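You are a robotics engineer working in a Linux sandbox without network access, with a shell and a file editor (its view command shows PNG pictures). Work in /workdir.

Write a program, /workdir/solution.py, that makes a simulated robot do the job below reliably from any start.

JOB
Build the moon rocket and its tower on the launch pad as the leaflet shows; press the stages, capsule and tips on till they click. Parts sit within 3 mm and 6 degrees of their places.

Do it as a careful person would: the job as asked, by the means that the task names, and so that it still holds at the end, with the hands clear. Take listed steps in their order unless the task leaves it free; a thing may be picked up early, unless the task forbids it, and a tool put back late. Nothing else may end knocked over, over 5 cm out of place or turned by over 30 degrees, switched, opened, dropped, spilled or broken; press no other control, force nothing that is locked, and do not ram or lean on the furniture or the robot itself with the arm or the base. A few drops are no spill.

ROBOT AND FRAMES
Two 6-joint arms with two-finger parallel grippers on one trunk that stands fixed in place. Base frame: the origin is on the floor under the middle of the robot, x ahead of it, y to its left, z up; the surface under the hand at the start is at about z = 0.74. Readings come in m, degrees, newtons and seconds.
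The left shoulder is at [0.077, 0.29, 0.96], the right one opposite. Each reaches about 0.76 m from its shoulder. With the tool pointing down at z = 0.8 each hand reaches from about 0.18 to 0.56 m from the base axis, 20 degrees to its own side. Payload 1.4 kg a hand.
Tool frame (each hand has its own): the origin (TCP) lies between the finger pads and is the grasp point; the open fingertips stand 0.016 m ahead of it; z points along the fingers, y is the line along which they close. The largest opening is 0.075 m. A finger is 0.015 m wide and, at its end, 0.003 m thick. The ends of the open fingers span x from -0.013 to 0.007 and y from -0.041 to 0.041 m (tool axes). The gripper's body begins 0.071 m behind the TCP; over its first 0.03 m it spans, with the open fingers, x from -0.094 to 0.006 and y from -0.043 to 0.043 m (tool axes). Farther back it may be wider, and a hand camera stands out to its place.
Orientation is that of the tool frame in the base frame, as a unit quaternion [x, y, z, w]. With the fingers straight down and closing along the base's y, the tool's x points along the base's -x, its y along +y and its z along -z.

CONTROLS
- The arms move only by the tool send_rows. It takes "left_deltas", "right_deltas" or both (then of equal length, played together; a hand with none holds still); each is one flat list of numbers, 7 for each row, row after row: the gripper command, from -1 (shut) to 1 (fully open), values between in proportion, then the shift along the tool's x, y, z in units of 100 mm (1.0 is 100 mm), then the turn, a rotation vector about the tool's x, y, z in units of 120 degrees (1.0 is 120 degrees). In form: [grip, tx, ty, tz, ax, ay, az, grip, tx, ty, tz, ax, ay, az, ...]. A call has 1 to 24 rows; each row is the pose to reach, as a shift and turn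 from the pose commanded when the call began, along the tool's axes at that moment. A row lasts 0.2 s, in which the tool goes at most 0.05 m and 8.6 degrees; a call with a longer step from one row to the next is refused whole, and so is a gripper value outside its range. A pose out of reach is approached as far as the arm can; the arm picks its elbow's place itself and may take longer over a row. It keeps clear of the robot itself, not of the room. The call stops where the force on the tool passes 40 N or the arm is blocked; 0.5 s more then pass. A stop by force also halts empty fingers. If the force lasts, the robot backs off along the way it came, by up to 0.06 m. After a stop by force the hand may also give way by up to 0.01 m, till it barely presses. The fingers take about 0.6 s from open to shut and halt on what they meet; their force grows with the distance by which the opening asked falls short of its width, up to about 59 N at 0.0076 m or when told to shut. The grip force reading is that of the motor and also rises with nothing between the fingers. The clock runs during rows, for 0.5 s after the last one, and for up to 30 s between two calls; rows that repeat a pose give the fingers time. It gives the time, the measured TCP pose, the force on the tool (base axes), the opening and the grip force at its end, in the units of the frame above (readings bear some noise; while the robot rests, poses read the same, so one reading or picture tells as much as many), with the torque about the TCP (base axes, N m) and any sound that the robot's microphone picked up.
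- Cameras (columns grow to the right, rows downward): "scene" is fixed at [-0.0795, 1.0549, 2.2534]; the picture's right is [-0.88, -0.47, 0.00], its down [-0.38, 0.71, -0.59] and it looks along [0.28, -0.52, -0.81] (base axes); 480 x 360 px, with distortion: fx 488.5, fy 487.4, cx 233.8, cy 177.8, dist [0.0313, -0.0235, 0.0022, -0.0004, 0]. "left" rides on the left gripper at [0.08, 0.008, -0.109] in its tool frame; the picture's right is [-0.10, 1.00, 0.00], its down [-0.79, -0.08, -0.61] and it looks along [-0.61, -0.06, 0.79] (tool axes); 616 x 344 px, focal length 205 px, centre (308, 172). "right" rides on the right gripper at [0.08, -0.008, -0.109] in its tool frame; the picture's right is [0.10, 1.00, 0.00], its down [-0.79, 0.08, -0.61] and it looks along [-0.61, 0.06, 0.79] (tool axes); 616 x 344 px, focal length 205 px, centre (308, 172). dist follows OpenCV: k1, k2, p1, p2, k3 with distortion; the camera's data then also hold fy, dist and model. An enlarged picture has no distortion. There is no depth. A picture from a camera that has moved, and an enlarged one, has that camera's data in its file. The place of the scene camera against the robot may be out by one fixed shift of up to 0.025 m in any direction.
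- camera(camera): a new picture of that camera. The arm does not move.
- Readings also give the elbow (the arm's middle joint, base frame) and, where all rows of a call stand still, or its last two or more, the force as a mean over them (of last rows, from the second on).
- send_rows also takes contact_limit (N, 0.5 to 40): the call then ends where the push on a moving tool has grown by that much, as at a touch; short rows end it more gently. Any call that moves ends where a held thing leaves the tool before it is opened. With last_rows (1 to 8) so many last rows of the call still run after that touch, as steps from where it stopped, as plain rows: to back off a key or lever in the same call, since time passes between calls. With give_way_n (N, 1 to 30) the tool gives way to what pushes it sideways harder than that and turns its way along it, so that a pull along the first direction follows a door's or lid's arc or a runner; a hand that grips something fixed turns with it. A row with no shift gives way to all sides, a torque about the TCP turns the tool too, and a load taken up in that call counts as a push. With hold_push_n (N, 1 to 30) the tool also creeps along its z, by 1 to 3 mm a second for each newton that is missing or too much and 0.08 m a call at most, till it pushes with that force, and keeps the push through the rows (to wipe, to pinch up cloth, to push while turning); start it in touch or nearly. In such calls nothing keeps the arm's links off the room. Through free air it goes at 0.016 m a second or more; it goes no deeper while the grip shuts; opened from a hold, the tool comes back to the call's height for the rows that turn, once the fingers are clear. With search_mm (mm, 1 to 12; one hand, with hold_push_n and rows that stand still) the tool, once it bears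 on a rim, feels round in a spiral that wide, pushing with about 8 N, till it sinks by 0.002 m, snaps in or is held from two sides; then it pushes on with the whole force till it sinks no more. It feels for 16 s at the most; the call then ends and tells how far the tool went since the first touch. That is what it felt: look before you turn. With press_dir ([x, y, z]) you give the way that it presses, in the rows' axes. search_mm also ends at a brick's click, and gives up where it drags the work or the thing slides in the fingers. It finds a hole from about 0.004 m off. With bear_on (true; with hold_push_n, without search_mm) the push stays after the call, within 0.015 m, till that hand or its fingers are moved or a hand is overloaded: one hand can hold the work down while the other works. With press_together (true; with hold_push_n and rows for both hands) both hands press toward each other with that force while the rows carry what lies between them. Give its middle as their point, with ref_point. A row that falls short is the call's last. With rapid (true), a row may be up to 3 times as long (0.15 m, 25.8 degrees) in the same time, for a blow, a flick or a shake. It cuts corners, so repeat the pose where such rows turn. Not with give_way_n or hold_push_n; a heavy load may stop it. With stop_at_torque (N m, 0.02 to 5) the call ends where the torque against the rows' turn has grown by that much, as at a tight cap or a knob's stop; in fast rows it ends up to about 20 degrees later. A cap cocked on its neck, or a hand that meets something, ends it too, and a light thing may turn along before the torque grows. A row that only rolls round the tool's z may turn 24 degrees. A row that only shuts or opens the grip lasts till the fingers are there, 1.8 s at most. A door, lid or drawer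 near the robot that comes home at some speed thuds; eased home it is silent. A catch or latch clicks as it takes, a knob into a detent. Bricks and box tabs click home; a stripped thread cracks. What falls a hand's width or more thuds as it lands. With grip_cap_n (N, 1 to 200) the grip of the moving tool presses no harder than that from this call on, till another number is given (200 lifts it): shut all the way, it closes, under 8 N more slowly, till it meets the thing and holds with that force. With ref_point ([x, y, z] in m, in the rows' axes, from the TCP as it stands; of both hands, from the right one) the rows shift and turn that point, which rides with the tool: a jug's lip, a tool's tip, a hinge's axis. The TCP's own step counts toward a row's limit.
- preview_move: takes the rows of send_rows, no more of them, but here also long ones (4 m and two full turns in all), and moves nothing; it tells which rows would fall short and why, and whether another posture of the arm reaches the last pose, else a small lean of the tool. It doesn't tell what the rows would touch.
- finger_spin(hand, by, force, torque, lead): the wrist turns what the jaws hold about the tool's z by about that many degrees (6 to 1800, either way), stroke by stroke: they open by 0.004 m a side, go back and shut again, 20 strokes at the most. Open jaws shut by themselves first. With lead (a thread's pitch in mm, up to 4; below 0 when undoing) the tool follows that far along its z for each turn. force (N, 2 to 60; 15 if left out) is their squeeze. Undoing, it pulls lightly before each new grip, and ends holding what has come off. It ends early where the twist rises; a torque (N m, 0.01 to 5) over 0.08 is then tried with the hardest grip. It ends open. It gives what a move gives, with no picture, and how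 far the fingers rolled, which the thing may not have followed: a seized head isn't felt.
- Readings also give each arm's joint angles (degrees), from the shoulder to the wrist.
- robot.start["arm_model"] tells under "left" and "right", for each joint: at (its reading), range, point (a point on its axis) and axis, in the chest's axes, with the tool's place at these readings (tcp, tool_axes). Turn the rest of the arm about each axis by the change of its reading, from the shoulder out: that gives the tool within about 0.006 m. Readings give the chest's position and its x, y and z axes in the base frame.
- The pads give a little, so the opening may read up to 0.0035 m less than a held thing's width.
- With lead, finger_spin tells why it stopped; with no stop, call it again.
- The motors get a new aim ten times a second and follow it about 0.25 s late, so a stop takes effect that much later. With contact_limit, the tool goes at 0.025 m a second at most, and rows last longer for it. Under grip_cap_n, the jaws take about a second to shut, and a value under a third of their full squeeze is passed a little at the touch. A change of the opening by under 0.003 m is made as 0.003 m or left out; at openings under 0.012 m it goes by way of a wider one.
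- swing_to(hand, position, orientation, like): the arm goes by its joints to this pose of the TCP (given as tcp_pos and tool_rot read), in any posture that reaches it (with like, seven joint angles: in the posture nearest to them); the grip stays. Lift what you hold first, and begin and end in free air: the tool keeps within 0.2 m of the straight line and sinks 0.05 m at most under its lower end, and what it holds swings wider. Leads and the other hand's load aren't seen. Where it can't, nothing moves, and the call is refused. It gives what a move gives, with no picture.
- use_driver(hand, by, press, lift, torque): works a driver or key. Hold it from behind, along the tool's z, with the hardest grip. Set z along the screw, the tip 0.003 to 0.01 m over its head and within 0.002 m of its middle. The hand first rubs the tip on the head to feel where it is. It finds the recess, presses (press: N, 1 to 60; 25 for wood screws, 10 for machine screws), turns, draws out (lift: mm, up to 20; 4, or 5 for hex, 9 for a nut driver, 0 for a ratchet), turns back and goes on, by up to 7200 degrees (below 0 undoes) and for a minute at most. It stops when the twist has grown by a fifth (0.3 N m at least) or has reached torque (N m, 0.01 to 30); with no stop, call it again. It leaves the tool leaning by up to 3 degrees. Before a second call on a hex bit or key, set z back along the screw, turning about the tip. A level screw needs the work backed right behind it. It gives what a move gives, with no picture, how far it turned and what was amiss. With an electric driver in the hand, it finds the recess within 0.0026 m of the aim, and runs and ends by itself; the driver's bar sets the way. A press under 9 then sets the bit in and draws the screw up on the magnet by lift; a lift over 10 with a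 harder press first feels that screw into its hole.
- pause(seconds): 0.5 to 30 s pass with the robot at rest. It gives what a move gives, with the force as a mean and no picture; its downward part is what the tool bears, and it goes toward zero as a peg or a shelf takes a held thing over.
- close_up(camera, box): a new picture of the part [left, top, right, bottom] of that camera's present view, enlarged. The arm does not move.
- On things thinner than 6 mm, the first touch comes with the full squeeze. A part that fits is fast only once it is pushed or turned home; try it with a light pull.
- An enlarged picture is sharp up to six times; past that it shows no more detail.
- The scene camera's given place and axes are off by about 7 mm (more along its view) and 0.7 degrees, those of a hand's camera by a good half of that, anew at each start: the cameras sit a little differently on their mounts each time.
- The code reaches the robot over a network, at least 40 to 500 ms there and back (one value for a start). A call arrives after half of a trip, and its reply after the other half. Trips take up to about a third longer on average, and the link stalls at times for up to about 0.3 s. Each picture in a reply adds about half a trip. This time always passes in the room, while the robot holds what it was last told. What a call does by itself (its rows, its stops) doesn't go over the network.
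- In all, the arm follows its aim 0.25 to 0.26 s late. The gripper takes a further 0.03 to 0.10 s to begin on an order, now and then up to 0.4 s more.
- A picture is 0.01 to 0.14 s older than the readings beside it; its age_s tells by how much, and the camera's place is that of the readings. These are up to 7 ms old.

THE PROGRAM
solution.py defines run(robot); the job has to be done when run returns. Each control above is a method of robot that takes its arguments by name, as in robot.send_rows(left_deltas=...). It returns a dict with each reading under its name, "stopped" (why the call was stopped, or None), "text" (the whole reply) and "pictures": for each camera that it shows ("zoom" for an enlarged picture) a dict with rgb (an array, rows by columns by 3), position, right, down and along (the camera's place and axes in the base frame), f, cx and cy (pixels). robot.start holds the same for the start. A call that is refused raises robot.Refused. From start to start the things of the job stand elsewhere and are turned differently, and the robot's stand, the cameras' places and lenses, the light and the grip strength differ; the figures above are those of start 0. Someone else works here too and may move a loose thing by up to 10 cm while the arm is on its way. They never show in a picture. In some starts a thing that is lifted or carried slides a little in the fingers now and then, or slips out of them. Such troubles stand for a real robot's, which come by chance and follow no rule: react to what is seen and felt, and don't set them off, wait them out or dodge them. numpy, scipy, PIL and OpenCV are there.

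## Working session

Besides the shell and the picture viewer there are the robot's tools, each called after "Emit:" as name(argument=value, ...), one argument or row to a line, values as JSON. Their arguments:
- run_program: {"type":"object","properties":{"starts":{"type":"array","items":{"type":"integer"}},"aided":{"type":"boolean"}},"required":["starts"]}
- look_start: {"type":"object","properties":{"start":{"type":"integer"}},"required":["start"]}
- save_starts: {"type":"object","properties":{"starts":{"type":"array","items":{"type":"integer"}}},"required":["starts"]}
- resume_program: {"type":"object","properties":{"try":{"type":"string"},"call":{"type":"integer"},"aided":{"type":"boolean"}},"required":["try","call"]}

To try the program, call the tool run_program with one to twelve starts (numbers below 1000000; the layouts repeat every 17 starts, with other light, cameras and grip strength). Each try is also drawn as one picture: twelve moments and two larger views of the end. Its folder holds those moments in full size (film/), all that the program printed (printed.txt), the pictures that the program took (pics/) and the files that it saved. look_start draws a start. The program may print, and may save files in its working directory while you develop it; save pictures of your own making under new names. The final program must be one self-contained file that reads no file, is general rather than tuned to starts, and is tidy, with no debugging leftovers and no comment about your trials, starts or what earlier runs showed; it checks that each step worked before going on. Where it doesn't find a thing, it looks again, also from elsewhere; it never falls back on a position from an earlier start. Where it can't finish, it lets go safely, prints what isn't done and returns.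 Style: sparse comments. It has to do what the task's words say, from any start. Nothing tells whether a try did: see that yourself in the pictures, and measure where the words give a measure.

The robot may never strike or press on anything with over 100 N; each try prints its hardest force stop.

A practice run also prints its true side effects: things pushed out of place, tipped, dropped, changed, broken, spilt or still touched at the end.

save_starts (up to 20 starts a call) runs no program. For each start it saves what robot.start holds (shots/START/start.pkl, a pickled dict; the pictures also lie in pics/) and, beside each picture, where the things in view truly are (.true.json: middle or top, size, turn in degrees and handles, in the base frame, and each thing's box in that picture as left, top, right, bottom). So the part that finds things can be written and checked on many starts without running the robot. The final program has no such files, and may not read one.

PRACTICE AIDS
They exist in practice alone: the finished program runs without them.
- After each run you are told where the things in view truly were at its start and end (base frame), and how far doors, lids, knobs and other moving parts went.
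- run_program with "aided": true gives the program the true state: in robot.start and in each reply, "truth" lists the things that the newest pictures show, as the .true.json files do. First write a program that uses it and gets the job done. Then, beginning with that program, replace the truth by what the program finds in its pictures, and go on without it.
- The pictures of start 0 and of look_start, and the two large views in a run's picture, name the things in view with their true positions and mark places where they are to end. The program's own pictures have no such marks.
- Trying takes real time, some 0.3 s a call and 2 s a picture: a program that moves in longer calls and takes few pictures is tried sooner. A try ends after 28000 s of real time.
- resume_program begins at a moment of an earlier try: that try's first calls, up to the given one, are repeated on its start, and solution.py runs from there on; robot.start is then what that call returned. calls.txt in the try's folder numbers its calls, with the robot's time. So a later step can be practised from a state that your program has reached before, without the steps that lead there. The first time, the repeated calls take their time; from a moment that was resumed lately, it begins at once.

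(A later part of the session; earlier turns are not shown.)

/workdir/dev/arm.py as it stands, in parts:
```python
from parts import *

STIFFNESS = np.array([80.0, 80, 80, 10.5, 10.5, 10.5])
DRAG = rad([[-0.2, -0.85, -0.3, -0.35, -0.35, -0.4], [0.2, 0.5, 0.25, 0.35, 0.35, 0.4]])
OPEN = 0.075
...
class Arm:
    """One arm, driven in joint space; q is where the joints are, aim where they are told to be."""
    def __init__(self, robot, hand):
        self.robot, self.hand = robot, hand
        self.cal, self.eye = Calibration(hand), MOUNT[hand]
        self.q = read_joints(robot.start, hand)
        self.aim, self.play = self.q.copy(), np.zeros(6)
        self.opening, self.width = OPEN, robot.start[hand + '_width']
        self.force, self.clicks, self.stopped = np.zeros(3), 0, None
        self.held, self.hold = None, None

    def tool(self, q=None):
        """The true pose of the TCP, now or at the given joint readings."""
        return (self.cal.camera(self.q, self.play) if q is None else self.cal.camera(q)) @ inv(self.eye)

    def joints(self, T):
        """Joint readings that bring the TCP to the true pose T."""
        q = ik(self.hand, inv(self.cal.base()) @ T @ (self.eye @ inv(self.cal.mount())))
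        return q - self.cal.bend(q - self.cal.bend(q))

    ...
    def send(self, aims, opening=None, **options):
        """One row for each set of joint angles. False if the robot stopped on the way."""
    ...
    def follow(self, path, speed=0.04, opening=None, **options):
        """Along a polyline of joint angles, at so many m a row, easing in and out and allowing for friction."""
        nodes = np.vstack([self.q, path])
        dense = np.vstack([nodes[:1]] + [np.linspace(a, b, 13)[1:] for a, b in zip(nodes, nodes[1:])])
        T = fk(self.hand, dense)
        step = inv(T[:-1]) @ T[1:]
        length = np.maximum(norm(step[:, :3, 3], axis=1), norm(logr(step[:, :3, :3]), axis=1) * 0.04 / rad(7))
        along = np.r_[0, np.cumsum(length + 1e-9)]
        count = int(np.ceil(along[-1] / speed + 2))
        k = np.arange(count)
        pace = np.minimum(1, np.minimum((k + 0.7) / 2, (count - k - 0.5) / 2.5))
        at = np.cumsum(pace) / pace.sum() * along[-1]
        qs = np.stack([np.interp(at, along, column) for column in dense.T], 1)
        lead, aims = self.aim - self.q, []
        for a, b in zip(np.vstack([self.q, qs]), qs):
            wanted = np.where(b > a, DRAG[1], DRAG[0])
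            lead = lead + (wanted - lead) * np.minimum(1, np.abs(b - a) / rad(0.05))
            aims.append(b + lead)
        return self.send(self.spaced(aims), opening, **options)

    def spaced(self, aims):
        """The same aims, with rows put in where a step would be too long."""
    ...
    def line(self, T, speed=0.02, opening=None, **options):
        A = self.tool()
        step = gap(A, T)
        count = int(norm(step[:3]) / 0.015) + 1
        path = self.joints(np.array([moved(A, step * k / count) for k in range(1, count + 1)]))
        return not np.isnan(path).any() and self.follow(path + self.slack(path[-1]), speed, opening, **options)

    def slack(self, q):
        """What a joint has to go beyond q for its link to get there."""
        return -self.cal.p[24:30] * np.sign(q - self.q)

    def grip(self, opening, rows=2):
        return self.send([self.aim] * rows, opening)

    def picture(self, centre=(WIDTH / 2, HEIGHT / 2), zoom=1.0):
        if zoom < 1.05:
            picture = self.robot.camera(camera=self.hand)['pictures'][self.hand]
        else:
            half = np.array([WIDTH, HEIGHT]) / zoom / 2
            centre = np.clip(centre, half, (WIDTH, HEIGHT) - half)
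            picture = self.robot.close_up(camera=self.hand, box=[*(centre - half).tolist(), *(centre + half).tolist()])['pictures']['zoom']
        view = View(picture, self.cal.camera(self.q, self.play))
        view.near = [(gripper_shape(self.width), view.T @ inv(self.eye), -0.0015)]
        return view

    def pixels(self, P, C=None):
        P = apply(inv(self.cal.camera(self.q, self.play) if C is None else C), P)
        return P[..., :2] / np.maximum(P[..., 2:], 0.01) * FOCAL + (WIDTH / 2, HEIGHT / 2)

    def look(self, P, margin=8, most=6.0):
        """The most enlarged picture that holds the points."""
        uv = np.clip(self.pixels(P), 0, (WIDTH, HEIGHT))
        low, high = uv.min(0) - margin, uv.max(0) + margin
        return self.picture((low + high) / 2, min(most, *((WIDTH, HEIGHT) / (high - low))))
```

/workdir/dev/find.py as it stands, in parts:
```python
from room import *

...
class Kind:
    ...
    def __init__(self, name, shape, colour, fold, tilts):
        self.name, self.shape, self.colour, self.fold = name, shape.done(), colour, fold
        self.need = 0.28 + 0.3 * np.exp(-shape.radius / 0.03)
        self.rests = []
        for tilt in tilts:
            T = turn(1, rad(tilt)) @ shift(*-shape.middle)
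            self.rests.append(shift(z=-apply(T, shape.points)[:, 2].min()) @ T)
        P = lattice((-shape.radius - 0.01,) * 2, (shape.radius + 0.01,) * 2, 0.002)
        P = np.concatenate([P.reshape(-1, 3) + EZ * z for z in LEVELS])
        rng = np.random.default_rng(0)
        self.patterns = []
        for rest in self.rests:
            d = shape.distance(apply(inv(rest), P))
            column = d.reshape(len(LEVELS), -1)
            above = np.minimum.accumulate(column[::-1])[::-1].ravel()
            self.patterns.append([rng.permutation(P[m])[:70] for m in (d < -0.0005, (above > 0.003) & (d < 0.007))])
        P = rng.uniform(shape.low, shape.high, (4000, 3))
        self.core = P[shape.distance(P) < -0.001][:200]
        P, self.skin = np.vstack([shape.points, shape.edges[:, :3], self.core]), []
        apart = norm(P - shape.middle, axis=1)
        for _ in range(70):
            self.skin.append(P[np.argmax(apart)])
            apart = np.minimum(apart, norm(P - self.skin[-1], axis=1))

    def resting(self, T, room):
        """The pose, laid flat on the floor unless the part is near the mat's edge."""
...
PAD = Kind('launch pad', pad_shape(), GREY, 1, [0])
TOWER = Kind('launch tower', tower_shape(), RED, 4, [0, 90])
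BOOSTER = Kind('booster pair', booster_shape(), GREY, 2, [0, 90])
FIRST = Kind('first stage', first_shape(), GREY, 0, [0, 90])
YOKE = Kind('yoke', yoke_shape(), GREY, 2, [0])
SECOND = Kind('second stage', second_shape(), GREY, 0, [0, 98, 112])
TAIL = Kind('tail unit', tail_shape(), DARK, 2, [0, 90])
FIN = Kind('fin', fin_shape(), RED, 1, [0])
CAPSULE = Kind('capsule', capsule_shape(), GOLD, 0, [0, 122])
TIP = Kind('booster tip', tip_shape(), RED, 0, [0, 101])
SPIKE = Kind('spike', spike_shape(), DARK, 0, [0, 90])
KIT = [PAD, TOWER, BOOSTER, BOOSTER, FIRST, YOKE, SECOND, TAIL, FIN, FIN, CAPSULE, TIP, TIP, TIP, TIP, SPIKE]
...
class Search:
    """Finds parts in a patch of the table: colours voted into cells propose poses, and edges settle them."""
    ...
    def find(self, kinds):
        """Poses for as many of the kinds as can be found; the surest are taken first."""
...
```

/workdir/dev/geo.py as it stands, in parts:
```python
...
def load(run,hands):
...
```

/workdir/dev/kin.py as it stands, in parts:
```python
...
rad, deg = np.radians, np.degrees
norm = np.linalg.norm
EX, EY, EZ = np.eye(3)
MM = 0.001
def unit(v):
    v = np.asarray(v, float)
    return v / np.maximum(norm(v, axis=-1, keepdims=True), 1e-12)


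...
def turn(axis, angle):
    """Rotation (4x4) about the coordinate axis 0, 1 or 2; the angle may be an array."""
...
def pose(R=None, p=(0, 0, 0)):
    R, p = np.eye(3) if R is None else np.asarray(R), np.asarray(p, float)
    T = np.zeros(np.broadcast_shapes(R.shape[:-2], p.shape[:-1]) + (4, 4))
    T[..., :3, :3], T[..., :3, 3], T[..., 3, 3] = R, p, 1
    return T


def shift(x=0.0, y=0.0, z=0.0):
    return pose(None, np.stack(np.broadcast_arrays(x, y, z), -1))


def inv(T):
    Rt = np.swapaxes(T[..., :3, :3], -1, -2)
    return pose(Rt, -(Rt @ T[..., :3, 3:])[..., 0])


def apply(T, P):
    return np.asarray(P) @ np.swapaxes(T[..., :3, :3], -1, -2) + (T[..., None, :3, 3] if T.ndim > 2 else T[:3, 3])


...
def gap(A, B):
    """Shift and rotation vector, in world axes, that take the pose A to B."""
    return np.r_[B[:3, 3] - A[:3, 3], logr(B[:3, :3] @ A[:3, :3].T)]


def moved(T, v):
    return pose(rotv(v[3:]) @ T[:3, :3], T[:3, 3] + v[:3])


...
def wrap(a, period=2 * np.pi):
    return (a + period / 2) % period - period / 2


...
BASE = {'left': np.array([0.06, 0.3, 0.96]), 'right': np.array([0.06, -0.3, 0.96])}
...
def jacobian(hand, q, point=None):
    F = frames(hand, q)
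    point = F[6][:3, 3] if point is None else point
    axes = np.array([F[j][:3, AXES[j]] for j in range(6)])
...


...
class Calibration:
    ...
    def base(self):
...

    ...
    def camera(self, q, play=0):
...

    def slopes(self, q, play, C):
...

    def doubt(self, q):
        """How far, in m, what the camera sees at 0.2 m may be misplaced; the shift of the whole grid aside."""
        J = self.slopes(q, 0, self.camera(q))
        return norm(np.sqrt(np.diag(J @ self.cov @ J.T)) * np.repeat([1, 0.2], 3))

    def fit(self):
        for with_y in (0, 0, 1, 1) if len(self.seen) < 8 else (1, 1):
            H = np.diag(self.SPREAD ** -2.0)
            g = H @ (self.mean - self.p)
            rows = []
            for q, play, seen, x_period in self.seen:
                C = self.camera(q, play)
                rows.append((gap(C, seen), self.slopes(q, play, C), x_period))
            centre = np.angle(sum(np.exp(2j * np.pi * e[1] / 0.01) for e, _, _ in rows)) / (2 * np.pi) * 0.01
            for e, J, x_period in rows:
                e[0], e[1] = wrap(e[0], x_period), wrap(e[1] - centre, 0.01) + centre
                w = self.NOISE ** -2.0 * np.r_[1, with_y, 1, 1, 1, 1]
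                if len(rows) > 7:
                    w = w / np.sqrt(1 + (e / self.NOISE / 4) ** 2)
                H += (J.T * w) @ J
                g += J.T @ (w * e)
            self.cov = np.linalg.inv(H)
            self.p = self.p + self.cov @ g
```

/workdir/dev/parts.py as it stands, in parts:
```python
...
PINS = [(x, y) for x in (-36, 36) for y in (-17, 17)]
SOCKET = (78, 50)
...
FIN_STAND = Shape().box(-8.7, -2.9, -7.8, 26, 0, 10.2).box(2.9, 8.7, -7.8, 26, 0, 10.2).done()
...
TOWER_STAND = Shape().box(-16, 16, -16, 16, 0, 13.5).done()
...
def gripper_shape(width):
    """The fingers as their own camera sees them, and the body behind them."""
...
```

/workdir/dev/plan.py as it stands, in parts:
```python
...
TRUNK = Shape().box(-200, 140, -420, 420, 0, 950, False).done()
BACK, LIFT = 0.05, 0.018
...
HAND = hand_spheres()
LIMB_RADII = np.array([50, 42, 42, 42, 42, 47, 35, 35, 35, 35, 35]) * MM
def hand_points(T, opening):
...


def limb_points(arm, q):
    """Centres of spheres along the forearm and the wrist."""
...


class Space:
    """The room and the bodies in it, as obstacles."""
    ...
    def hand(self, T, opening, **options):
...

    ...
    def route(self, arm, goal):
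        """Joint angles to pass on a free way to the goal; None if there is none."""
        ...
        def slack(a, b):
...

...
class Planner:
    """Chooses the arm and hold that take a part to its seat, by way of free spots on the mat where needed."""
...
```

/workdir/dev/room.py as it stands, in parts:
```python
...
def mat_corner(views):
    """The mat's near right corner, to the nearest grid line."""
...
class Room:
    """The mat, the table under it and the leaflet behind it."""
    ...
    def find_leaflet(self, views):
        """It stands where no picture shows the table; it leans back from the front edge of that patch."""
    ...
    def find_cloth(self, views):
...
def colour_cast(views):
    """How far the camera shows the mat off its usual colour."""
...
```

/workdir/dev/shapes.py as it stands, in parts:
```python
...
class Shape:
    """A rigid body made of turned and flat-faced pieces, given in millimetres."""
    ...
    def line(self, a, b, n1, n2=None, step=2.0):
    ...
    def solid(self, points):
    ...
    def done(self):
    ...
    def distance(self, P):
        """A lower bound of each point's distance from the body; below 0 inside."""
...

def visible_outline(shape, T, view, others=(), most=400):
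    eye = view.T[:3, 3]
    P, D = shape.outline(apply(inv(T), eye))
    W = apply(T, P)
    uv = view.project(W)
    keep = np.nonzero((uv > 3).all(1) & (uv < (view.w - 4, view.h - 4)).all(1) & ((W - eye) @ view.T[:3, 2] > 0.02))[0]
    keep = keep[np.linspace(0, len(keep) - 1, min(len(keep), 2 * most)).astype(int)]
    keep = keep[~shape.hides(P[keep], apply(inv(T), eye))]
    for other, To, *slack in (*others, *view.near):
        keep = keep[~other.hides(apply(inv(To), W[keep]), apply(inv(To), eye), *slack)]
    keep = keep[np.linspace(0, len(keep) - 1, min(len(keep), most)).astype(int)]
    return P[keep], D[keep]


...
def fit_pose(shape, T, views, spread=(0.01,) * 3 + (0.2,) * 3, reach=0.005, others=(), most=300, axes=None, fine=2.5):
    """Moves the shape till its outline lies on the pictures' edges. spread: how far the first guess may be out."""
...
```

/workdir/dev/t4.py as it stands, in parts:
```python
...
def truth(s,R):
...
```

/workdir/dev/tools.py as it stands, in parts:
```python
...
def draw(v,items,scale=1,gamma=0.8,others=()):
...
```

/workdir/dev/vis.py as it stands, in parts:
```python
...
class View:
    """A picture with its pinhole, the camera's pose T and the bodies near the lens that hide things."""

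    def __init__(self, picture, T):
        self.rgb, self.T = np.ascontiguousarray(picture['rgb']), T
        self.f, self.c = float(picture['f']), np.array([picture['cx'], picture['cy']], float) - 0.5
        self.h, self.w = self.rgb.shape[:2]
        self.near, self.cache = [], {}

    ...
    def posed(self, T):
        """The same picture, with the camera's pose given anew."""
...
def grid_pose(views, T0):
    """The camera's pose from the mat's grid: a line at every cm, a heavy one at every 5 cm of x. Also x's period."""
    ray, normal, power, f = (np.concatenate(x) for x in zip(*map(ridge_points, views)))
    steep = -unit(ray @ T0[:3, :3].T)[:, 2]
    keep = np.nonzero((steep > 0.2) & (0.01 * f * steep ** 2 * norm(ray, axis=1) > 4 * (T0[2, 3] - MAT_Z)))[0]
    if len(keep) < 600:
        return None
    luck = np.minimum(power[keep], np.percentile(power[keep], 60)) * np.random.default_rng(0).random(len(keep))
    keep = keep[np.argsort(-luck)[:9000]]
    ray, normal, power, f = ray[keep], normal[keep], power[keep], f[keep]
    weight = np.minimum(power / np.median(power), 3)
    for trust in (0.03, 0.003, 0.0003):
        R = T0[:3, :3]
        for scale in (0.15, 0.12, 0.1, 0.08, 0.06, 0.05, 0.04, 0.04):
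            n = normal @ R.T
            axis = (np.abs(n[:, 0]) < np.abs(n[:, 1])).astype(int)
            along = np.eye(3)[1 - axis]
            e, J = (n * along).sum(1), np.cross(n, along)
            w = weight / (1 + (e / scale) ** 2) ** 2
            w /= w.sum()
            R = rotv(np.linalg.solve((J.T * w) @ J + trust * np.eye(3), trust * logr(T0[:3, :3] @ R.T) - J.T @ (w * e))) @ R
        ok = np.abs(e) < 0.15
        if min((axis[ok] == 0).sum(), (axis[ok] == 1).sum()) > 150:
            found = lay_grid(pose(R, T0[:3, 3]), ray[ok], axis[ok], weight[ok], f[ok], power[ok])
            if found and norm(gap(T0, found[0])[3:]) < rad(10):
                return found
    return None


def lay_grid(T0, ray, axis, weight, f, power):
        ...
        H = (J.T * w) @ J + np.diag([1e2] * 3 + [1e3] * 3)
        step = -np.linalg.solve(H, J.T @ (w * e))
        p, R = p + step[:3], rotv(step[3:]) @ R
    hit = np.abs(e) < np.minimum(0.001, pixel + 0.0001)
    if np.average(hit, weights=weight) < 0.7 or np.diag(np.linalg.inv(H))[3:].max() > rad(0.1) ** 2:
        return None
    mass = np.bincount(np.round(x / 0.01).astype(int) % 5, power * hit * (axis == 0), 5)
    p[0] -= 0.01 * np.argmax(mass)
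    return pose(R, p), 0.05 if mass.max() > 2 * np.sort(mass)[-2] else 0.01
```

```bash
cd /workdir/dev; python3 - <<'E'
s=open('kin.py').read()
a=s.index("    def doubt(self, q):")
s=s[:a]+'''    def fit(self):
        for with_y in (0, 0, 1, 1) if len(self.seen) < 8 else (1, 1):
            H = np.diag(self.SPREAD ** -2.0)
            g = H @ (self.mean - self.p)
            rows = []
            for q, play, seen, x_period, cov in self.seen:
                C = self.camera(q, play)
                rows.append((gap(C, seen), self.slopes(q, play, C), x_period, cov))
            centre = np.angle(sum(np.exp(2j * np.pi * row[0][1] / 0.01) for row in rows)) / (2 * np.pi) * 0.01
            for e, J, x_period, cov in rows:
                e[0], e[1] = wrap(e[0], x_period), wrap(e[1] - centre, 0.01) + centre
                W = np.linalg.inv(cov + np.diag(self.NOISE ** 2 + np.eye(6)[1] * (1 - with_y)))
                if len(rows) > 7:
                    W /= np.sqrt(1 + e @ W @ e / 30)
                H += J.T @ W @ J
                g += J.T @ W @ e
            self.cov = np.linalg.inv(H)
            self.p = self.p + self.cov @ g
'''
open('kin.py','w').write(s)
s=open('vis.py').read()
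s=s.replace("else 0.01\n","else 0.01, 30 * np.linalg.inv(H)\n").replace("Also x's period.","Also x's period and the doubt.")
s=s.replace("def __init__(self, picture, T):","def __init__(self, picture, T, cast):").replace("self.rgb, self.T = np.ascontiguousarray(picture['rgb']), T","self.rgb, self.T, self.cast = np.ascontiguousarray(picture['rgb']), T, cast")
open('vis.py','w').write(s)
s=open('shapes.py').read()
s=s.replace('''def visible_outline(''','''class Group:
    """Shapes that move as one; their poses are given in the group's frame."""

    def __init__(self, members, middle):
        self.members, self.middle = members, middle

    def outline(self, eye):
        lines = [(T, *shape.outline(apply(inv(T), eye))) for shape, T in self.members]
        return np.vstack([apply(T, P) for T, P, _ in lines]), np.vstack([D @ T[:3, :3].T for T, _, D in lines])

    def hides(self, P, eye):
        return np.any([shape.hides(apply(inv(T), P), apply(inv(T), eye)) for shape, T in self.members], 0)


def visible_outline(''')
open('shapes.py','w').write(s)
s=open('arm.py').read()
s=s.replace("        self.held, self.hold = None, None\n","        self.held, self.hold, self.cast, self.way = None, None, np.zeros(2), np.zeros(6)\n")
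s=s.replace("""            aims.append(b + lead)
""","""            aims.append(b + lead)
        self.way = np.where(np.abs(nodes[-1] - nodes[-2]) > rad(0.1), np.sign(nodes[-1] - nodes[-2]), 0)
""")
s=s.replace("""        return not np.isnan(path).any() and self.follow(path + self.slack(path[-1]), speed, opening, **options)
""","""        path = path[~np.isnan(path).any(1)]
        return len(path) > 0 and self.follow(path + self.slack(path[-1]), speed, opening, **options)

    def settle(self, T, within=0.0005, tries=3):
        \"\"\"Works the TCP to the pose against the joints' friction.\"\"\"
        for _ in range(tries):
            goal = self.joints(T)
            if np.isnan(goal).any() or norm(gap(self.tool(), T) * np.repeat([1, 0.04], 3)) < within:
                break
            link = self.q + self.cal.p[24:30] * self.play
            matters = np.abs(goal - link) * (norm(jacobian(self.hand, self.q)[:3], axis=0) + 0.03) > within / 3
            way = np.sign(goal - link)
            lead = np.where(way == self.way, self.aim - self.q, np.where(way > 0, DRAG[1], DRAG[0]))
            self.way = np.where(matters, way, self.way)
            self.send(self.spaced([np.where(matters, goal + self.slack(goal) + lead, self.aim)] * 2))

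    def push(self, T, forces, **options):
        \"\"\"Aims so far beyond the pose that the TCP presses there with each of the forces in turn.\"\"\"
        q = self.joints(T)
        torques = np.array(forces) @ jacobian(self.hand, q, (T @ self.hold)[:3, 3] if self.held else None)[:3]
        self.way = np.zeros(6)
        return self.send(self.spaced(q + torques / STIFFNESS + DRAG.mean(0)), **options)
""")
s=s.replace("np.sign(q - self.q)\n","np.sign(q - self.q - self.cal.p[24:30] * self.play)\n")
s=s.replace("View(picture, self.cal.camera(self.q, self.play))","View(picture, self.cal.camera(self.q, self.play), self.cast)")
s+='''
    def tiles(self):
        return [self.picture((u, v), 2.2) for v in (78, 200) for u in (173, 443)]

    def recalibrate(self, views):
        """Sharpens the calibration by the mat's grid, where these fresh pictures show it."""
        found = grid_pose(views, views[0].T)
        if found and norm(gap(views[0].T, found[0])[3:]) < rad(1.5):
            self.cal.seen.append((self.q, self.play, *found))
            self.cal.fit()
        return [v.posed(self.cal.camera(self.q, self.play)) for v in views]

    def calibrate(self, stops):
        """First calibration from the pictures of several stops. Returns those pictures, placed by the grid."""
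        grids = [None] * len(stops)
        for k in [*range(len(stops))] * 2:
            q, play, views = stops[k]
            found = None if grids[k] else grid_pose(views, self.cal.camera(q, play))
            if found and (found[1] > 0.02 or self.cal.seen):
                grids[k] = found
                self.cal.seen.append((q, play, *found))
                self.cal.fit()
        out = []
        for (q, play, views), found in zip(stops, grids):
            C = self.cal.camera(q, play)
            error = gap(C, found[0] if found else C)
            out += [v.posed(moved(C, np.r_[wrap(error[:2], 0.01), error[2:]])) for v in views]
        fingers, bare = gripper_shape(self.width), [v.posed(np.eye(4)) for v in out[:12]]
        for v in bare:
            v.near = []
        self.eye = inv(fit_pose(fingers, inv(self.eye), bare, (0.004,) * 3 + (0.012,) * 3, 0.009).T)
        self.cast = colour_cast(out)
        for v in out:
            v.cast, v.near = self.cast, [(fingers, v.T @ inv(self.eye), -0.0015)]
        return out

    def shift_frame(self, step):
        self.cal.seen = [(q, play, shift(*step) @ C, *rest) for q, play, C, *rest in self.cal.seen]
        self.cal.p[:2] += step
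        self.cal.mean[:2] += step
'''
s=s.replace("from parts import *","from room import *")
open('arm.py','w').write(s)
E
cat > job.py <<'E'
from plan import *

SURVEY = {'left': [[15, 0, 100, 70, -10, 35], [-40, 20, 80, 80, -30, 105], [25, 30, 65, 80, -10, 100],
                   [20, 30, 60, 80, 0, -40], [30, 25, 80, 75, 35, -100], [-20, -15, 110, 55, 0, -80]],
          'right': [[10, 5, 95, 75, -15, 10], [5, -5, 115, 60, -35, 100], [45, -5, 115, 20, 10, 100],
                    [15, 20, 75, 80, 10, -30], [35, 30, 70, 80, 25, -95], [5, 25, 75, 70, 5, -80]]}
PARK = {'left': rad([50, -20, 115, 50, 0, 0]), 'right': rad([-12, -25, 120, 55, 0, 0])}


class Step:
    """A step of the leaflet, in mm: the seat on the pad, how deep the part goes on, from how high it comes down."""

    def __init__(self, kind, seat, entry, rise, hosts, clicks=False):
        self.kind, self.seat, self.entry, self.rise = kind, turn(2, rad(seat[3])) @ shift(*np.array(seat[:3]) * MM), entry * MM, rise * MM
        self.hosts, self.clicks = hosts, clicks


STEPS = [Step(TAIL, (0, 0, 0, 0), 10.5, 40, [PAD]),
         *(Step(FIN, (0, 36, 0, yaw), 30, 55, [TAIL]) for yaw in (0, 180)),
         *(Step(BOOSTER, (36, 0, 0, yaw), 11.4, 65, [PAD]) for yaw in (0, 180)),
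         Step(FIRST, (0, 0, 38, 0), 10, 115, [TAIL], True),
         Step(YOKE, (0, 0, 122, 0), 26, 50, [FIRST]),
         *(Step(TIP, (x, y, 126, 0), 11, 50, [BOOSTER], True) for x, y in PINS),
         Step(SECOND, (0, 0, 136, 0), 12, 45, [FIRST], True),
         Step(CAPSULE, (0, 0, 182, 0), 9, 35, [SECOND], True),
         Step(SPIKE, (0, 0, 209, 0), 7, 30, [CAPSULE]),
         Step(TOWER, (*SOCKET, 0, 0), 13.6, 40, [PAD])]


class Thing:
    def __init__(self, kind, T):
        self.kind, self.T, self.step = kind, T, None


class Setback(Exception):
    """A move went wrong; it is planned anew."""


def alike(kind, T, like):
    """Of the poses in which the part looks as it does at T, the one nearest to the other pose."""
    D = inv(T) @ like
    angle = np.arctan2(D[1, 0] - D[0, 1], D[0, 0] + D[1, 1])
    return T @ turn(2, angle - wrap(angle, 2 * np.pi / kind.fold) if kind.fold else angle)


def arm_body(arm):
    body, around = Shape(), unit([p for p in product((-1, 0, 1), repeat=3) if any(p)])
    for P, radii in ((hand_points(arm.tool(), OPEN), HAND[:, 3]), (limb_points(arm, arm.q), LIMB_RADII)):
        P = (P[:, None] + radii[:, None, None] * around).reshape(-1, 3)
        body.solid(P[np.argmax(P @ around.T, 0)] / MM)
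    return body.done(), np.eye(4)


class Job:
    def __init__(self, robot):
        self.arms = [Arm(robot, hand) for hand in BASE]
        self.things, self.room, self.pad = [], None, None

    def survey(self):
        self.arms[1].follow([PARK['right']])
        views, corner = [], None
        for arm in self.arms:
            stops = []
            for q in SURVEY[arm.hand]:
                arm.follow([rad(q)])
                stops.append((arm.q, arm.play, arm.tiles()))
            arm.follow([PARK[arm.hand]])
            seen = arm.calibrate(stops)
            own = mat_corner(seen)
            corner = own if corner is None else corner
            arm.shift_frame(corner - own)
            views += [v.posed(shift(*(corner - own)) @ v.T) for v in seen]
        self.room = Room(corner)
        self.room.find_leaflet(views)
        self.room.find_cloth(views)
        for kind, fit in Search(self.room, views, (0, -1), (1, 1)).find(KIT):
            self.things.append(Thing(kind, kind.resting(fit.T, self.room)))
            if kind in (FIN, TOWER):
                self.room.fixtures.append((FIN_STAND if kind is FIN else TOWER_STAND, self.things[-1].T))
        self.pad = next(t for t in self.things if t.kind is PAD)

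    def bodies(self, *skip):
        return [(t.kind.shape, t.T) for t in self.things if t not in skip and t.T is not None]

    def space(self, arm, *skip):
        robot = [(TRUNK, arm.cal.base())] + [arm_body(a) for a in self.arms if a is not arm] if arm else []
        return Space(self.room, self.bodies(*skip) + self.room.fixtures + self.room.leaflet + robot)

    def go(self, arm, goal, opening=None):
        """Through free air to the joint angles or the pose."""
        goal = arm.joints(goal) if goal.ndim > 1 else goal
        if opening is not None and abs(opening - arm.opening) > 0.001:
            arm.opening = opening
        way = None if np.isnan(goal).any() else self.space(arm, arm.held).route(arm, goal)
        if way is None:
            raise Setback('no free way')
        if not arm.follow(way, 0.03 if arm.held else 0.04):
            raise Setback('stopped on the way: ' + arm.stopped)

    def park(self, arm):
        if np.abs(arm.q - PARK[arm.hand]).max() > rad(5):
            self.go(arm, PARK[arm.hand])

    def plan(self, thing, step, shunned=()):
        spaces, where = {None: self.space(None, thing)}, [arm.q for arm in self.arms]
        for arm in self.arms:
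            arm.q = PARK[arm.hand]
        for arm in self.arms:
            spaces[arm] = self.space(arm, thing)
            spaces[arm, 'robot'] = Space(self.room, [(TRUNK, arm.cal.base())] + [arm_body(a) for a in self.arms if a is not arm])
        for arm, q in zip(self.arms, where):
            arm.q = q
        return Planner(self.arms, thing.kind, spaces).plan(thing.T, self.pad.T @ step.seat, step.rise, 0.3 * step.clicks, shunned)

    def screens(self, *skip):
        return [(shape, T, -0.001) for shape, T in self.bodies(*skip)]

    def measure(self, thing, views, reach=0.006, loose=0.004):
        """Fits a loose part to fresh pictures; None where it is not seen near its last place."""
        kind = thing.kind
        fit = fit_pose(kind.shape, thing.T, views, (loose, loose, 0.0008, 0.03, 0.03, 30 * loose), reach, self.screens(thing))
        return fit if fit.score > kind.need and fit.count > 40 else None

    def widest(self, thing, T, width, gaps):
        """The opening that leaves the fingers most room on both their sides."""
        openings = np.minimum(width + 2 * np.array(gaps), OPEN)
        space = self.space(None, thing)
        free = np.min([space.hand(np.tile(T @ shift(z=-back), (len(gaps), 1, 1)), openings, floor=4) for back in (0, 0.01, 0.025)], 0)
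        return openings[np.argmax(np.minimum(free, (openings - width) / 2))]

    def pick(self, thing, move):
        arm, kind, gaps = move.arm, thing.kind, (0.002, 0.003, 0.004, 0.006, 0.008, 0.01)
        grasp = move.start @ move.H
        self.go(arm, grasp @ shift(z=-BACK), self.widest(thing, grasp, move.width, gaps))
        wide = arm.recalibrate([arm.picture(arm.pixels(apply(thing.T, kind.shape.middle)), 2.0)])
        fit = self.measure(thing, [arm.look(apply(thing.T, kind.skin), 14)])
        if not fit:
            raise Setback('the %s is not where it was' % kind.name)
        thing.T = alike(kind, fit.T, move.start)
        grasp = thing.T @ move.H
        arm.line(grasp @ shift(z=-0.02), 0.012)
        fit = self.measure(thing, [arm.look(apply(thing.T, kind.skin), 10)], 0.003, 0.002)
        if not fit:
            raise Setback('the %s is not where it was' % kind.name)
        thing.T = alike(kind, fit.T, move.start)
        grasp = thing.T @ move.H
        arm.line(grasp @ shift(z=-0.003), 0.006)
        arm.settle(grasp, 0.0008)
        arm.grip(0)
        if not -0.005 < arm.width - move.width < 0.003:
            arm.grip(min(OPEN, move.width + 0.01))
            arm.line(grasp @ shift(z=-BACK))
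            raise Setback('the fingers closed beside the ' + kind.name)
        arm.held, arm.hold = thing, inv(arm.tool()) @ thing.T
        arm.hold = shift(y=(inv(move.H) - arm.hold)[1, 3]) @ arm.hold
        arm.line(shift(z=LIFT) @ grasp, 0.008)
        arm.line(shift(z=LIFT + 0.01) @ grasp @ shift(z=-0.025))
        self.check_hold(arm, [arm.look(apply(arm.tool() @ arm.hold, kind.skin), 10)])

    def check_hold(self, arm, views, reach=0.004):
        """Measures how the part sits in the fingers."""
        thing, T = arm.held, arm.tool()
        spread = np.array([0.002, 0.0005, 0.002, 0.015, 0.06, 0.015])
        fit = fit_pose(thing.kind.shape, T @ arm.hold, views, spread, reach, self.screens(thing), axes=T[:3, :3])
        if fit.score < 0.6 * thing.kind.need:
            raise Setback('the %s has slipped' % thing.kind.name)
        arm.hold = inv(T) @ alike(thing.kind, fit.T, T @ arm.hold)

    def let_go(self, arm):
        thing, T = arm.held, arm.tool()
        thing.T, arm.held = T @ arm.hold, None
        arm.grip(self.widest(thing, T, arm.width + 0.002, (0.002, 0.003, 0.004, 0.006)), 3)
        arm.line(T @ shift(z=-BACK), 0.012)

    def set_down(self, move):
        arm, thing = move.arm, move.arm.held
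        end = alike(thing.kind, move.end, move.end @ move.H @ arm.hold) @ inv(arm.hold)
        self.go(arm, shift(z=LIFT + 0.01) @ end @ shift(z=-0.025))
        arm.recalibrate([arm.picture(arm.pixels(apply(move.end, thing.kind.shape.middle)), 2.0)])
        self.check_hold(arm, [arm.look(apply(arm.tool() @ arm.hold, thing.kind.skin), 10)])
        end = alike(thing.kind, move.end, end @ arm.hold) @ inv(arm.hold)
        arm.line(shift(z=0.003) @ end, 0.008)
        arm.settle(end, 0.001, 2)
        self.let_go(arm)
        thing.T = shift(*(thing.T[:3, 3] - move.end[:3, 3]) * (1, 1, 0)) @ move.rest

    def assembly(self):
        return [t for t in self.things if t.step or t is self.pad]

    def sight_pad(self, arm):
        """The pad's pose as the arm sees it from where it is."""
        built = self.assembly()
        group = Group([(t.kind.shape, inv(self.pad.T) @ t.T) for t in built], np.zeros(3))
        views = arm.recalibrate([arm.look(np.vstack([apply(t.T, t.kind.skin) for t in built]), 12)])
        held = [(arm.held.kind.shape, arm.tool() @ arm.hold, -0.002)] if arm.held else []
        fit = fit_pose(group, self.pad.T, views, (0.004, 0.004, 0.002, 0.008, 0.008, 0.03), 0.008, self.screens(arm.held, *built) + held, 500)
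        if fit.score < 0.25:
            raise Setback('the pad is not where it was')
        for t in built:
            t.T = fit.T @ inv(self.pad.T) @ t.T if t is not self.pad else t.T
        self.pad.T = fit.T
        return fit.T

    def seat(self, step, move):
        arm, thing, kind = move.arm, move.arm.held, step.kind
        spin = inv(self.pad.T @ step.seat) @ alike(kind, move.end, move.end @ move.H @ arm.hold)
        self.go(arm, shift(z=step.rise) @ self.pad.T @ step.seat @ spin @ inv(arm.hold))
        goal = self.sight_pad(arm) @ step.seat @ spin
        self.check_hold(arm, [arm.look(apply(arm.tool() @ arm.hold, kind.skin), 10)])
        if step.rise > 0.06:
            arm.line(shift(z=step.rise) @ goal @ inv(arm.hold), 0.005)
        host = min((t for t in self.assembly() if t.kind in step.hosts), key=lambda t: norm((t.T - goal)[:2, 3]))
        nominal = self.pad.T @ (host.step.seat if host.step else np.eye(4))
        arm.line(shift(z=step.entry + 0.006) @ goal @ inv(arm.hold), 0.01)
        for _ in range(4):
            focus = np.vstack([apply(arm.tool() @ arm.hold, kind.skin), apply(goal, kind.skin[kind.skin[:, 2] < 0.02])])
            views = [arm.look(focus, 14)]
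            self.check_hold(arm, views, 0.002)
            held = [(kind.shape, arm.tool() @ arm.hold, -0.001)]
            fit = fit_pose(host.kind.shape, host.T, views, (0.0015, 0.0015, 0.0004, 0.006, 0.006, 0.03 if host.step else 0.005), 0.003, self.screens(thing, host) + held)
            host.T = fit.T
            aim = alike(host.kind, host.T, nominal) @ inv(nominal) @ goal
            hover = shift(z=step.entry + 0.004) @ aim @ inv(arm.hold)
            error = gap(arm.tool() @ arm.hold, hover @ arm.hold)
            if norm(error[:2]) < 0.0005 and norm(error[3:]) < rad(1):
                break
            arm.settle(hover, 0.0004, 3)
        end = aim @ inv(arm.hold)
        arm.line(end, 0.003)
        clicks = arm.clicks
        for force in (4, 8) + (14, 20, 26, 32) * step.clicks:
            arm.push(end, [-EZ * f for f in (force - 3, force, force, force)])
            if arm.clicks > clicks:
                break
        arm.push(arm.tool(), [-EZ * f for f in (force / 2, 1, 0)])
        self.let_go(arm)
        thing.step = step
        fit = fit_pose(kind.shape, thing.T, [arm.look(apply(thing.T, kind.skin), 14)], (0.002,) * 3 + (0.03,) * 3, 0.004, self.screens(thing))
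        thing.T = fit.T

    def do(self, step):
        for _ in range(6):
            loose = sorted((t for t in self.things if t.kind is step.kind and not t.step), key=lambda t: norm((t.T - self.pad.T)[:2, 3]))
            thing, move = next(((t, m) for t in loose for m in [self.plan(t, step)] if m), (None, None))
            if not move:
                return False
            for arm in self.arms:
                if arm is not move.arm:
                    self.park(arm)
            self.pick(thing, move)
            if move.rest is None:
                self.seat(step, move)
                return True
            self.set_down(move)
E
python3 - <<'E'
s=open('/workdir/dev/find.py').read()
s=s.replace("""        self.core = P[shape.distance(P) < -0.001][:200]
        P, self.skin""","""        self.core = P[shape.distance(P) < -0.001][:200]
        P, skin""").replace("self.skin.append(P[np.argmax(apart)])","skin.append(P[np.argmax(apart)])").replace("norm(P - self.skin[-1], axis=1))\n","norm(P - skin[-1], axis=1))\n        self.skin = np.array(skin)\n")
open('/workdir/dev/find.py','w').write(s)
E
cat /workdir/runs/014_start12/calls.txt | head -8; ls /workdir/runs/014_start12 /workdir/runs | head -80; python3 -c "
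import json;print(json.load(open('/workdir/shots/0/pics/000_scene.true.json'))['things'][:2])"
```

```text
1 2.0 s send_rows
2 4.5 s send_rows
3 4.7 s close_up
4 5.1 s close_up
5 5.3 s close_up
6 5.6 s close_up
7 10.4 s send_rows
8 10.6 s close_up
/workdir/runs:
002_start9
003_start9
004_start9
005_start1
005_start4
005_start9
006_start1
006_start4
006_start9
007_start7
007_start8
008_start12
009_start9
010_start1
010_start4
010_start9
011_start1
012_start17
012_start18
012_start19
012_start20
012_start21
012_start22
012_start23
012_start24
012_start25
013_start0
013_start1
013_start2
013_start3
013_start4
013_start5
013_start6
013_start7
013_start8
014_start10
014_start11
014_start12
014_start13
014_start14
014_start15
014_start16
014_start9

/workdir/runs/014_start12:
calls.txt
film
film.png
log.pkl
pics
printed.txt
solution.py
[{'name': 'launch pad', 'centre': [0.565, 0.186, 0.764], 'size': [0.2, 0.15, 0.032], 'yaw': 5.0, 'tilt': 0, 'foot_top_z': [0.748, 0.78], 'box': [169, 151, 234, 199]}, {'name': 'tail unit', 'centre': [0.343, 0.381, 0.772], 'size': [0.044, 0.044, 0.048], 'yaw': -170.0, 'tilt': 0, 'foot_top_z': [0.748, 0.796], 'box': [221, 229, 234, 246]}]
```

```bash
cd /workdir/dev; cat > devrun.py <<'E'
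"""Development wrapper: tracing, overlays and checkpoints round the real program."""
import os,sys,json,pickle,time,traceback,io
os.environ['OMP_NUM_THREADS']=os.environ['OPENBLAS_NUM_THREADS']='1'
import job as J, arm as A, tools, cv2, numpy as np
from job import *
cv2.setNumThreads(1)
np.set_printoptions(precision=1,suppress=True,linewidth=200)
class Spy:
    def __init__(s,robot): s.robot=robot; s.start=robot.start; s.n=0; s.truth={}; s.Refused=robot.Refused; s.t=0
    def __getattr__(s,name):
        f=getattr(s.robot,name)
        def call(**k):
            s.n+=1; r=f(**k); s.last=r; s.t=r.get('time',s.t)
            if r.get('truth'): s.truth=r['truth']
            if name=='send_rows':
                t=[l for l in r['text'].split('\n') if l.split(':')[0] not in r or 'sound' in l.lower()]
                if r['stopped'] or t: log('   !!',r['stopped'],t)
            return r
        return call
OUT=None; SPY=None; CFG={}
def log(*a):
    print('%4d'%SPY.n,*a,file=OUT,flush=True)
def mm(v): return np.r_[v[:3]*1000,deg(v[3:])] if len(v)==6 else np.asarray(v)*1000
KINDS={k.name:k for k in KIT}; SHAPES={id(k.shape):k.name for k in KIT}
class P(pickle.Pickler):
    def persistent_id(s,o):
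        if isinstance(o,Kind): return ('k',o.name)
        if isinstance(o,Step): return ('s',STEPS.index(o))
        if isinstance(o,Spy): return ('r',0)
class U(pickle.Unpickler):
    def persistent_load(s,p): return {'k':lambda:KINDS[p[1]],'s':lambda:STEPS[p[1]],'r':lambda:SPY}[p[0]]()
def wrapm(cls,name,before=None,after=None):
    f=getattr(cls,name)
    def g(*a,**k):
        if before: before(*a,**k)
        r=f(*a,**k)
        if after: after(r,*a,**k)
        return r
    setattr(cls,name,g)
def truth_of(name,near):
    from t4 import NAME
    th=SPY.truth if isinstance(SPY.truth,list) else SPY.truth.get('things',[])
    c=[t for t in th if t['name'] in NAME and NAME[t['name']].name==name]
    if not c: return ''
    t=min(c,key=lambda t:norm(near-t['centre'])); return 'true %s y%s t%s'%(mm(np.array(t['centre'])-near),t['yaw'],t['tilt'])
def install():
    os.makedirs('ov',exist_ok=True); os.makedirs('ck',exist_ok=True)
    def fitted(r,shape,T,views,*a,**k):
        who=sys._getframe(2).f_code.co_name; name=SHAPES.get(id(shape),'group')
        log('  fit',who,name,'sc %.2f n %d'%(r.score,r.count),'d',mm(gap(T@shift(*shape.middle),r.T@shift(*shape.middle))),'sd',mm(np.sqrt(np.diag(r.cov)))[:3],truth_of(name,apply(r.T,shape.middle)))
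        oth=a[2] if len(a)>2 else k.get('others',())
        cv2.imwrite('ov/%04d_%s_%s.jpg'%(SPY.n,who,name.replace(' ','')),tools.draw(views[-1],[(shape,r.T)],1,0.8,oth),[1,80])
        if CFG.get('keep'):
            vs=[v.posed(v.T) for v in views]
            for v in vs: v.cache={}
            with open('ov/%04d_%s_%s.pkl'%(SPY.n,who,name.replace(' ','')),'wb') as f: P(f).dump((shape,T,vs,a,k))
    wrapm(J,'fit_pose',after=fitted)
    def ck(job,*a,**k):
        with open('ck/%d.pkl'%SPY.n,'wb') as f: P(f).dump(job)
    def planned(m,job,thing,*a,**k):
        tilt=lambda T:deg(np.arccos(-T[2,2]))*(1 if T[2,0]>0 else -1)
        log('PLAN t%.0f cpu%.0f'%(SPY.t,time.process_time()),thing.kind.name,mm(thing.T[:3,3]),m and '%s cost %.1f w%.0f tilt %.0f->%.0f %s H%s'%(m.arm.hand,m.cost,m.width*1000,tilt(m.start@m.H),tilt(m.end@m.H),'seat' if m.rest is None else 'rest %s %.0f'%(mm(m.rest[:3,3]),deg(np.arccos(m.rest[2,2]))),mm(m.H[:3,3])))
    wrapm(Job,'plan',ck,planned)
    for n in ('seat','set_down'): wrapm(Job,n,lambda job,*a,n=n,**k:log(n))
    def at(tag):
        def f(r,arm,T,*a,**k): log('  '+tag,'err',mm(gap(T,arm.tool())),'F',arm.force,'w %.1f'%(arm.width*1000),*([np.array(a[0])[-1]] if tag=='push' else []))
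        return f
    for n in ('line','settle','push'): wrapm(Arm,n,after=at(n))
    wrapm(Arm,'grip',after=lambda r,arm,*a,**k:log('  grip %.1f -> %.1f'%(arm.opening*1000,arm.width*1000),'f',SPY.last[arm.hand+'_gripper_force']))
    wrapm(Job,'go',after=lambda r,job,arm,*a,**k:log('  go',arm.hand,deg(arm.q).round()))
    wrapm(Arm,'recalibrate',after=lambda r,arm,vs:log('  cal n%d'%len(arm.cal.seen),mm(gap(vs[0].T,r[0].T))))
    wrapm(Setback,'__init__',lambda s,*a:log('SETBACK',*a))
def run(robot,main):
    global OUT,SPY
    OUT=open('trace.txt','w'); SPY=Spy(robot)
    if os.path.exists('/workdir/dev/cfg.json'): CFG.update(json.load(open('/workdir/dev/cfg.json')))
    install(); job=None
    if robot.start.get('time',1)>0.01:
        job=U(open(CFG['resume'],'rb')).load(); SPY.n=int(os.path.basename(CFG['resume'])[:-4])
    try: main(SPY,job,CFG)
    except Exception:
        traceback.print_exc(file=OUT); print(traceback.format_exc()[-400:])
    log('END t%.0f cpu%.0f'%(SPY.t,time.process_time()))
E
cat > ../solution.py <<'E'
import sys
sys.path.insert(0,'/workdir/dev')
import devrun
from job import *
def main(robot,job,cfg):
    if job is None:
        job=Job(robot); job.survey()
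    for step in STEPS[:cfg.get('steps',99)]:
        if not any(t.step is step for t in job.things):
            if not job.do(step): print('no plan',step.kind.name); return
def run(robot): devrun.run(robot,main)
E
echo '{"steps":6,"keep":1}' > cfg.json; python3 -c "import devrun"
```

```text
(no output)
```

Emit:
run_program(
  starts=[4,11],
  aided=true,
)

```text
start 4: the program ran to its end; ended at 260 s after 184 calls; force stops 0; side effects: rk booster0 broken; picture: runs/015_start4/film.png
truly, at the start (base frame, m): launch pad middle [0.412, 0.013, 0.764], turned -12.0 degrees; tail unit middle [0.594, 0.13, 0.772], turned 108.0 degrees; tail fin middle [0.376, 0.251, 0.775], turned -90.0 degrees; short booster pair middle [0.321, 0.2, 0.816], turned 174.0 degrees; tail fin middle [0.376, 0.326, 0.775], turned -90.0 degrees; short booster pair middle [0.596, 0.272, 0.816], turned 177.0 degrees; booster yoke middle [0.315, -0.165, 0.755], turned 128.0 degrees; launch tower middle [0.569, -0.183, 0.833], turned -90.0 degrees; first stage middle [0.472, 0.342, 0.77], turned 157.0 degrees; red booster tip middle [0.455, -0.224, 0.759], turned -50.0 degrees; red booster tip middle [0.421, -0.406, 0.759], turned -43.0 degrees; red booster tip middle [0.621, -0.295, 0.759], turned 38.0 degrees; red booster tip middle [0.356, -0.399, 0.759], turned 172.0 degrees; second stage middle [0.586, 0.01, 0.768], turned -66.0 degrees; crew capsule middle [0.293, -0.407, 0.761], turned 125.0 degrees; nose spike middle [0.322, -0.355, 0.755], turned 169.0 degrees
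truly, at the end (base frame, m): launch pad middle [0.412, 0.013, 0.764], turned -12.0 degrees; tail fin middle [0.453, 0.115, 0.758], turned -96.0 degrees; short booster pair middle [-8.557, 17.197, -59.932], turned 174.0 degrees; tail fin middle [0.37, -0.092, 0.751], turned -173.0 degrees; short booster pair middle [0.596, 0.272, 0.816], turned 177.0 degrees; booster yoke middle [0.316, -0.165, 0.755], turned 128.0 degrees; launch tower middle [0.569, -0.183, 0.833], turned -90.0 degrees; first stage middle [0.472, 0.342, 0.77], turned 157.0 degrees; red booster tip middle [0.455, -0.224, 0.759], turned -50.0 degrees; red booster tip middle [0.621, -0.296, 0.759], turned 38.0 degrees; red booster tip middle [0.356, -0.399, 0.759], turned 172.0 degrees; second stage middle [0.586, 0.01, 0.768], turned -66.0 degrees; crew capsule middle [0.293, -0.407, 0.761], turned 125.0 degrees; nose spike middle [0.322, -0.356, 0.755], turned 169.0 degrees; rocket board middle [0.468, -0.009, 0.751], turned -90.0 degrees
^^^
  File "solution.py", line 10, in main
    if not job.do(step): print('no plan',step.kind.name); return
           ~~~~~~^^^^^^
  File "/workdir/dev/job.py", line 250, in do
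    self.pick(thing, move)
    ~~~~~~~~~^^^^^^^^^^^^^
  File "/workdir/dev/job.py", line 153, in pick
    raise Setback('the fingers closed beside the ' + kind.name)
job.Setback: the fingers closed beside the booster pair

start 11: the program ran to its end; ended at 291 s after 201 calls; force stops 0; side effects: rk booster0 broken; bit~0/6 is still touched; bit~0/7 is still touched; picture: runs/015_start11/film.png
truly, at the start (base frame, m): launch pad middle [0.488, 0.153, 0.764], turned -91.0 degrees; tail unit middle [0.336, 0.255, 0.772], turned -133.0 degrees; tail fin middle [0.372, 0.36, 0.775], turned -90.0 degrees; short booster pair middle [0.557, 0.307, 0.816], turned 23.0 degrees; tail fin middle [0.372, 0.435, 0.775], turned -90.0 degrees; short booster pair middle [0.416, 0.512, 0.808], turned 89.0 degrees; booster yoke middle [0.318, 0.04, 0.755], turned -149.0 degrees; launch tower middle [0.562, -0.075, 0.833], turned -90.0 degrees; first stage middle [0.505, 0.484, 0.77], turned -77.0 degrees; red booster tip middle [0.331, -0.087, 0.759], turned -137.0 degrees; red booster tip middle [0.356, -0.147, 0.759], turned 80.0 degrees; red booster tip middle [0.455, -0.282, 0.759], turned -12.0 degrees; red booster tip middle [0.573, -0.142, 0.759], turned 110.0 degrees; second stage middle [0.522, -0.212, 0.768], turned 139.0 degrees; crew capsule middle [0.439, -0.134, 0.765], turned 169.0 degrees; nose spike middle [0.512, -0.094, 0.755], turned 16.0 degrees
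truly, at the end (base frame, m): launch pad middle [0.488, 0.153, 0.764], turned -91.0 degrees; tail unit middle [0.488, 0.153, 0.79], turned -92.0 degrees; tail fin middle [0.525, 0.152, 0.794], turned -91.0 degrees; short booster pair middle [-8.557, 17.297, -59.932], turned 23.0 degrees; tail fin middle [0.45, 0.154, 0.794], turned 90.0 degrees; short booster pair middle [0.416, 0.512, 0.808], turned 89.0 degrees; booster yoke middle [0.318, 0.04, 0.755], turned -149.0 degrees; launch tower middle [0.562, -0.075, 0.833], turned -90.0 degrees; first stage middle [0.505, 0.484, 0.77], turned -77.0 degrees; red booster tip middle [0.331, -0.087, 0.759], turned -137.0 degrees; red booster tip middle [0.356, -0.147, 0.759], turned 80.0 degrees; red booster tip middle [0.455, -0.282, 0.759], turned -12.0 degrees; red booster tip middle [0.573, -0.142, 0.759], turned 110.0 degrees; second stage middle [0.522, -0.212, 0.768], turned 139.0 degrees; crew capsule middle [0.439, -0.134, 0.765], turned 169.0 degrees; nose spike middle [0.512, -0.094, 0.755], turned 16.0 degrees
y", line 36, in g
    r=f(*a,**k)
  File "/workdir/dev/job.py", line 209, in seat
    self.check_hold(arm, [arm.look(apply(arm.tool() @ arm.hold, kind.skin), 10)])
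    ~~~~~~~~~~~~~~~^^^^^^^^^^^^^^^^^^^^^^^^^^^^^^^^^^^^^^^^^^^^^^^^^^^^^^^^^^^^^^
  File "/workdir/dev/job.py", line 166, in check_hold
    raise Setback('the %s has slipped' % thing.kind.name)
job.Setback: the booster pair has slipped
```

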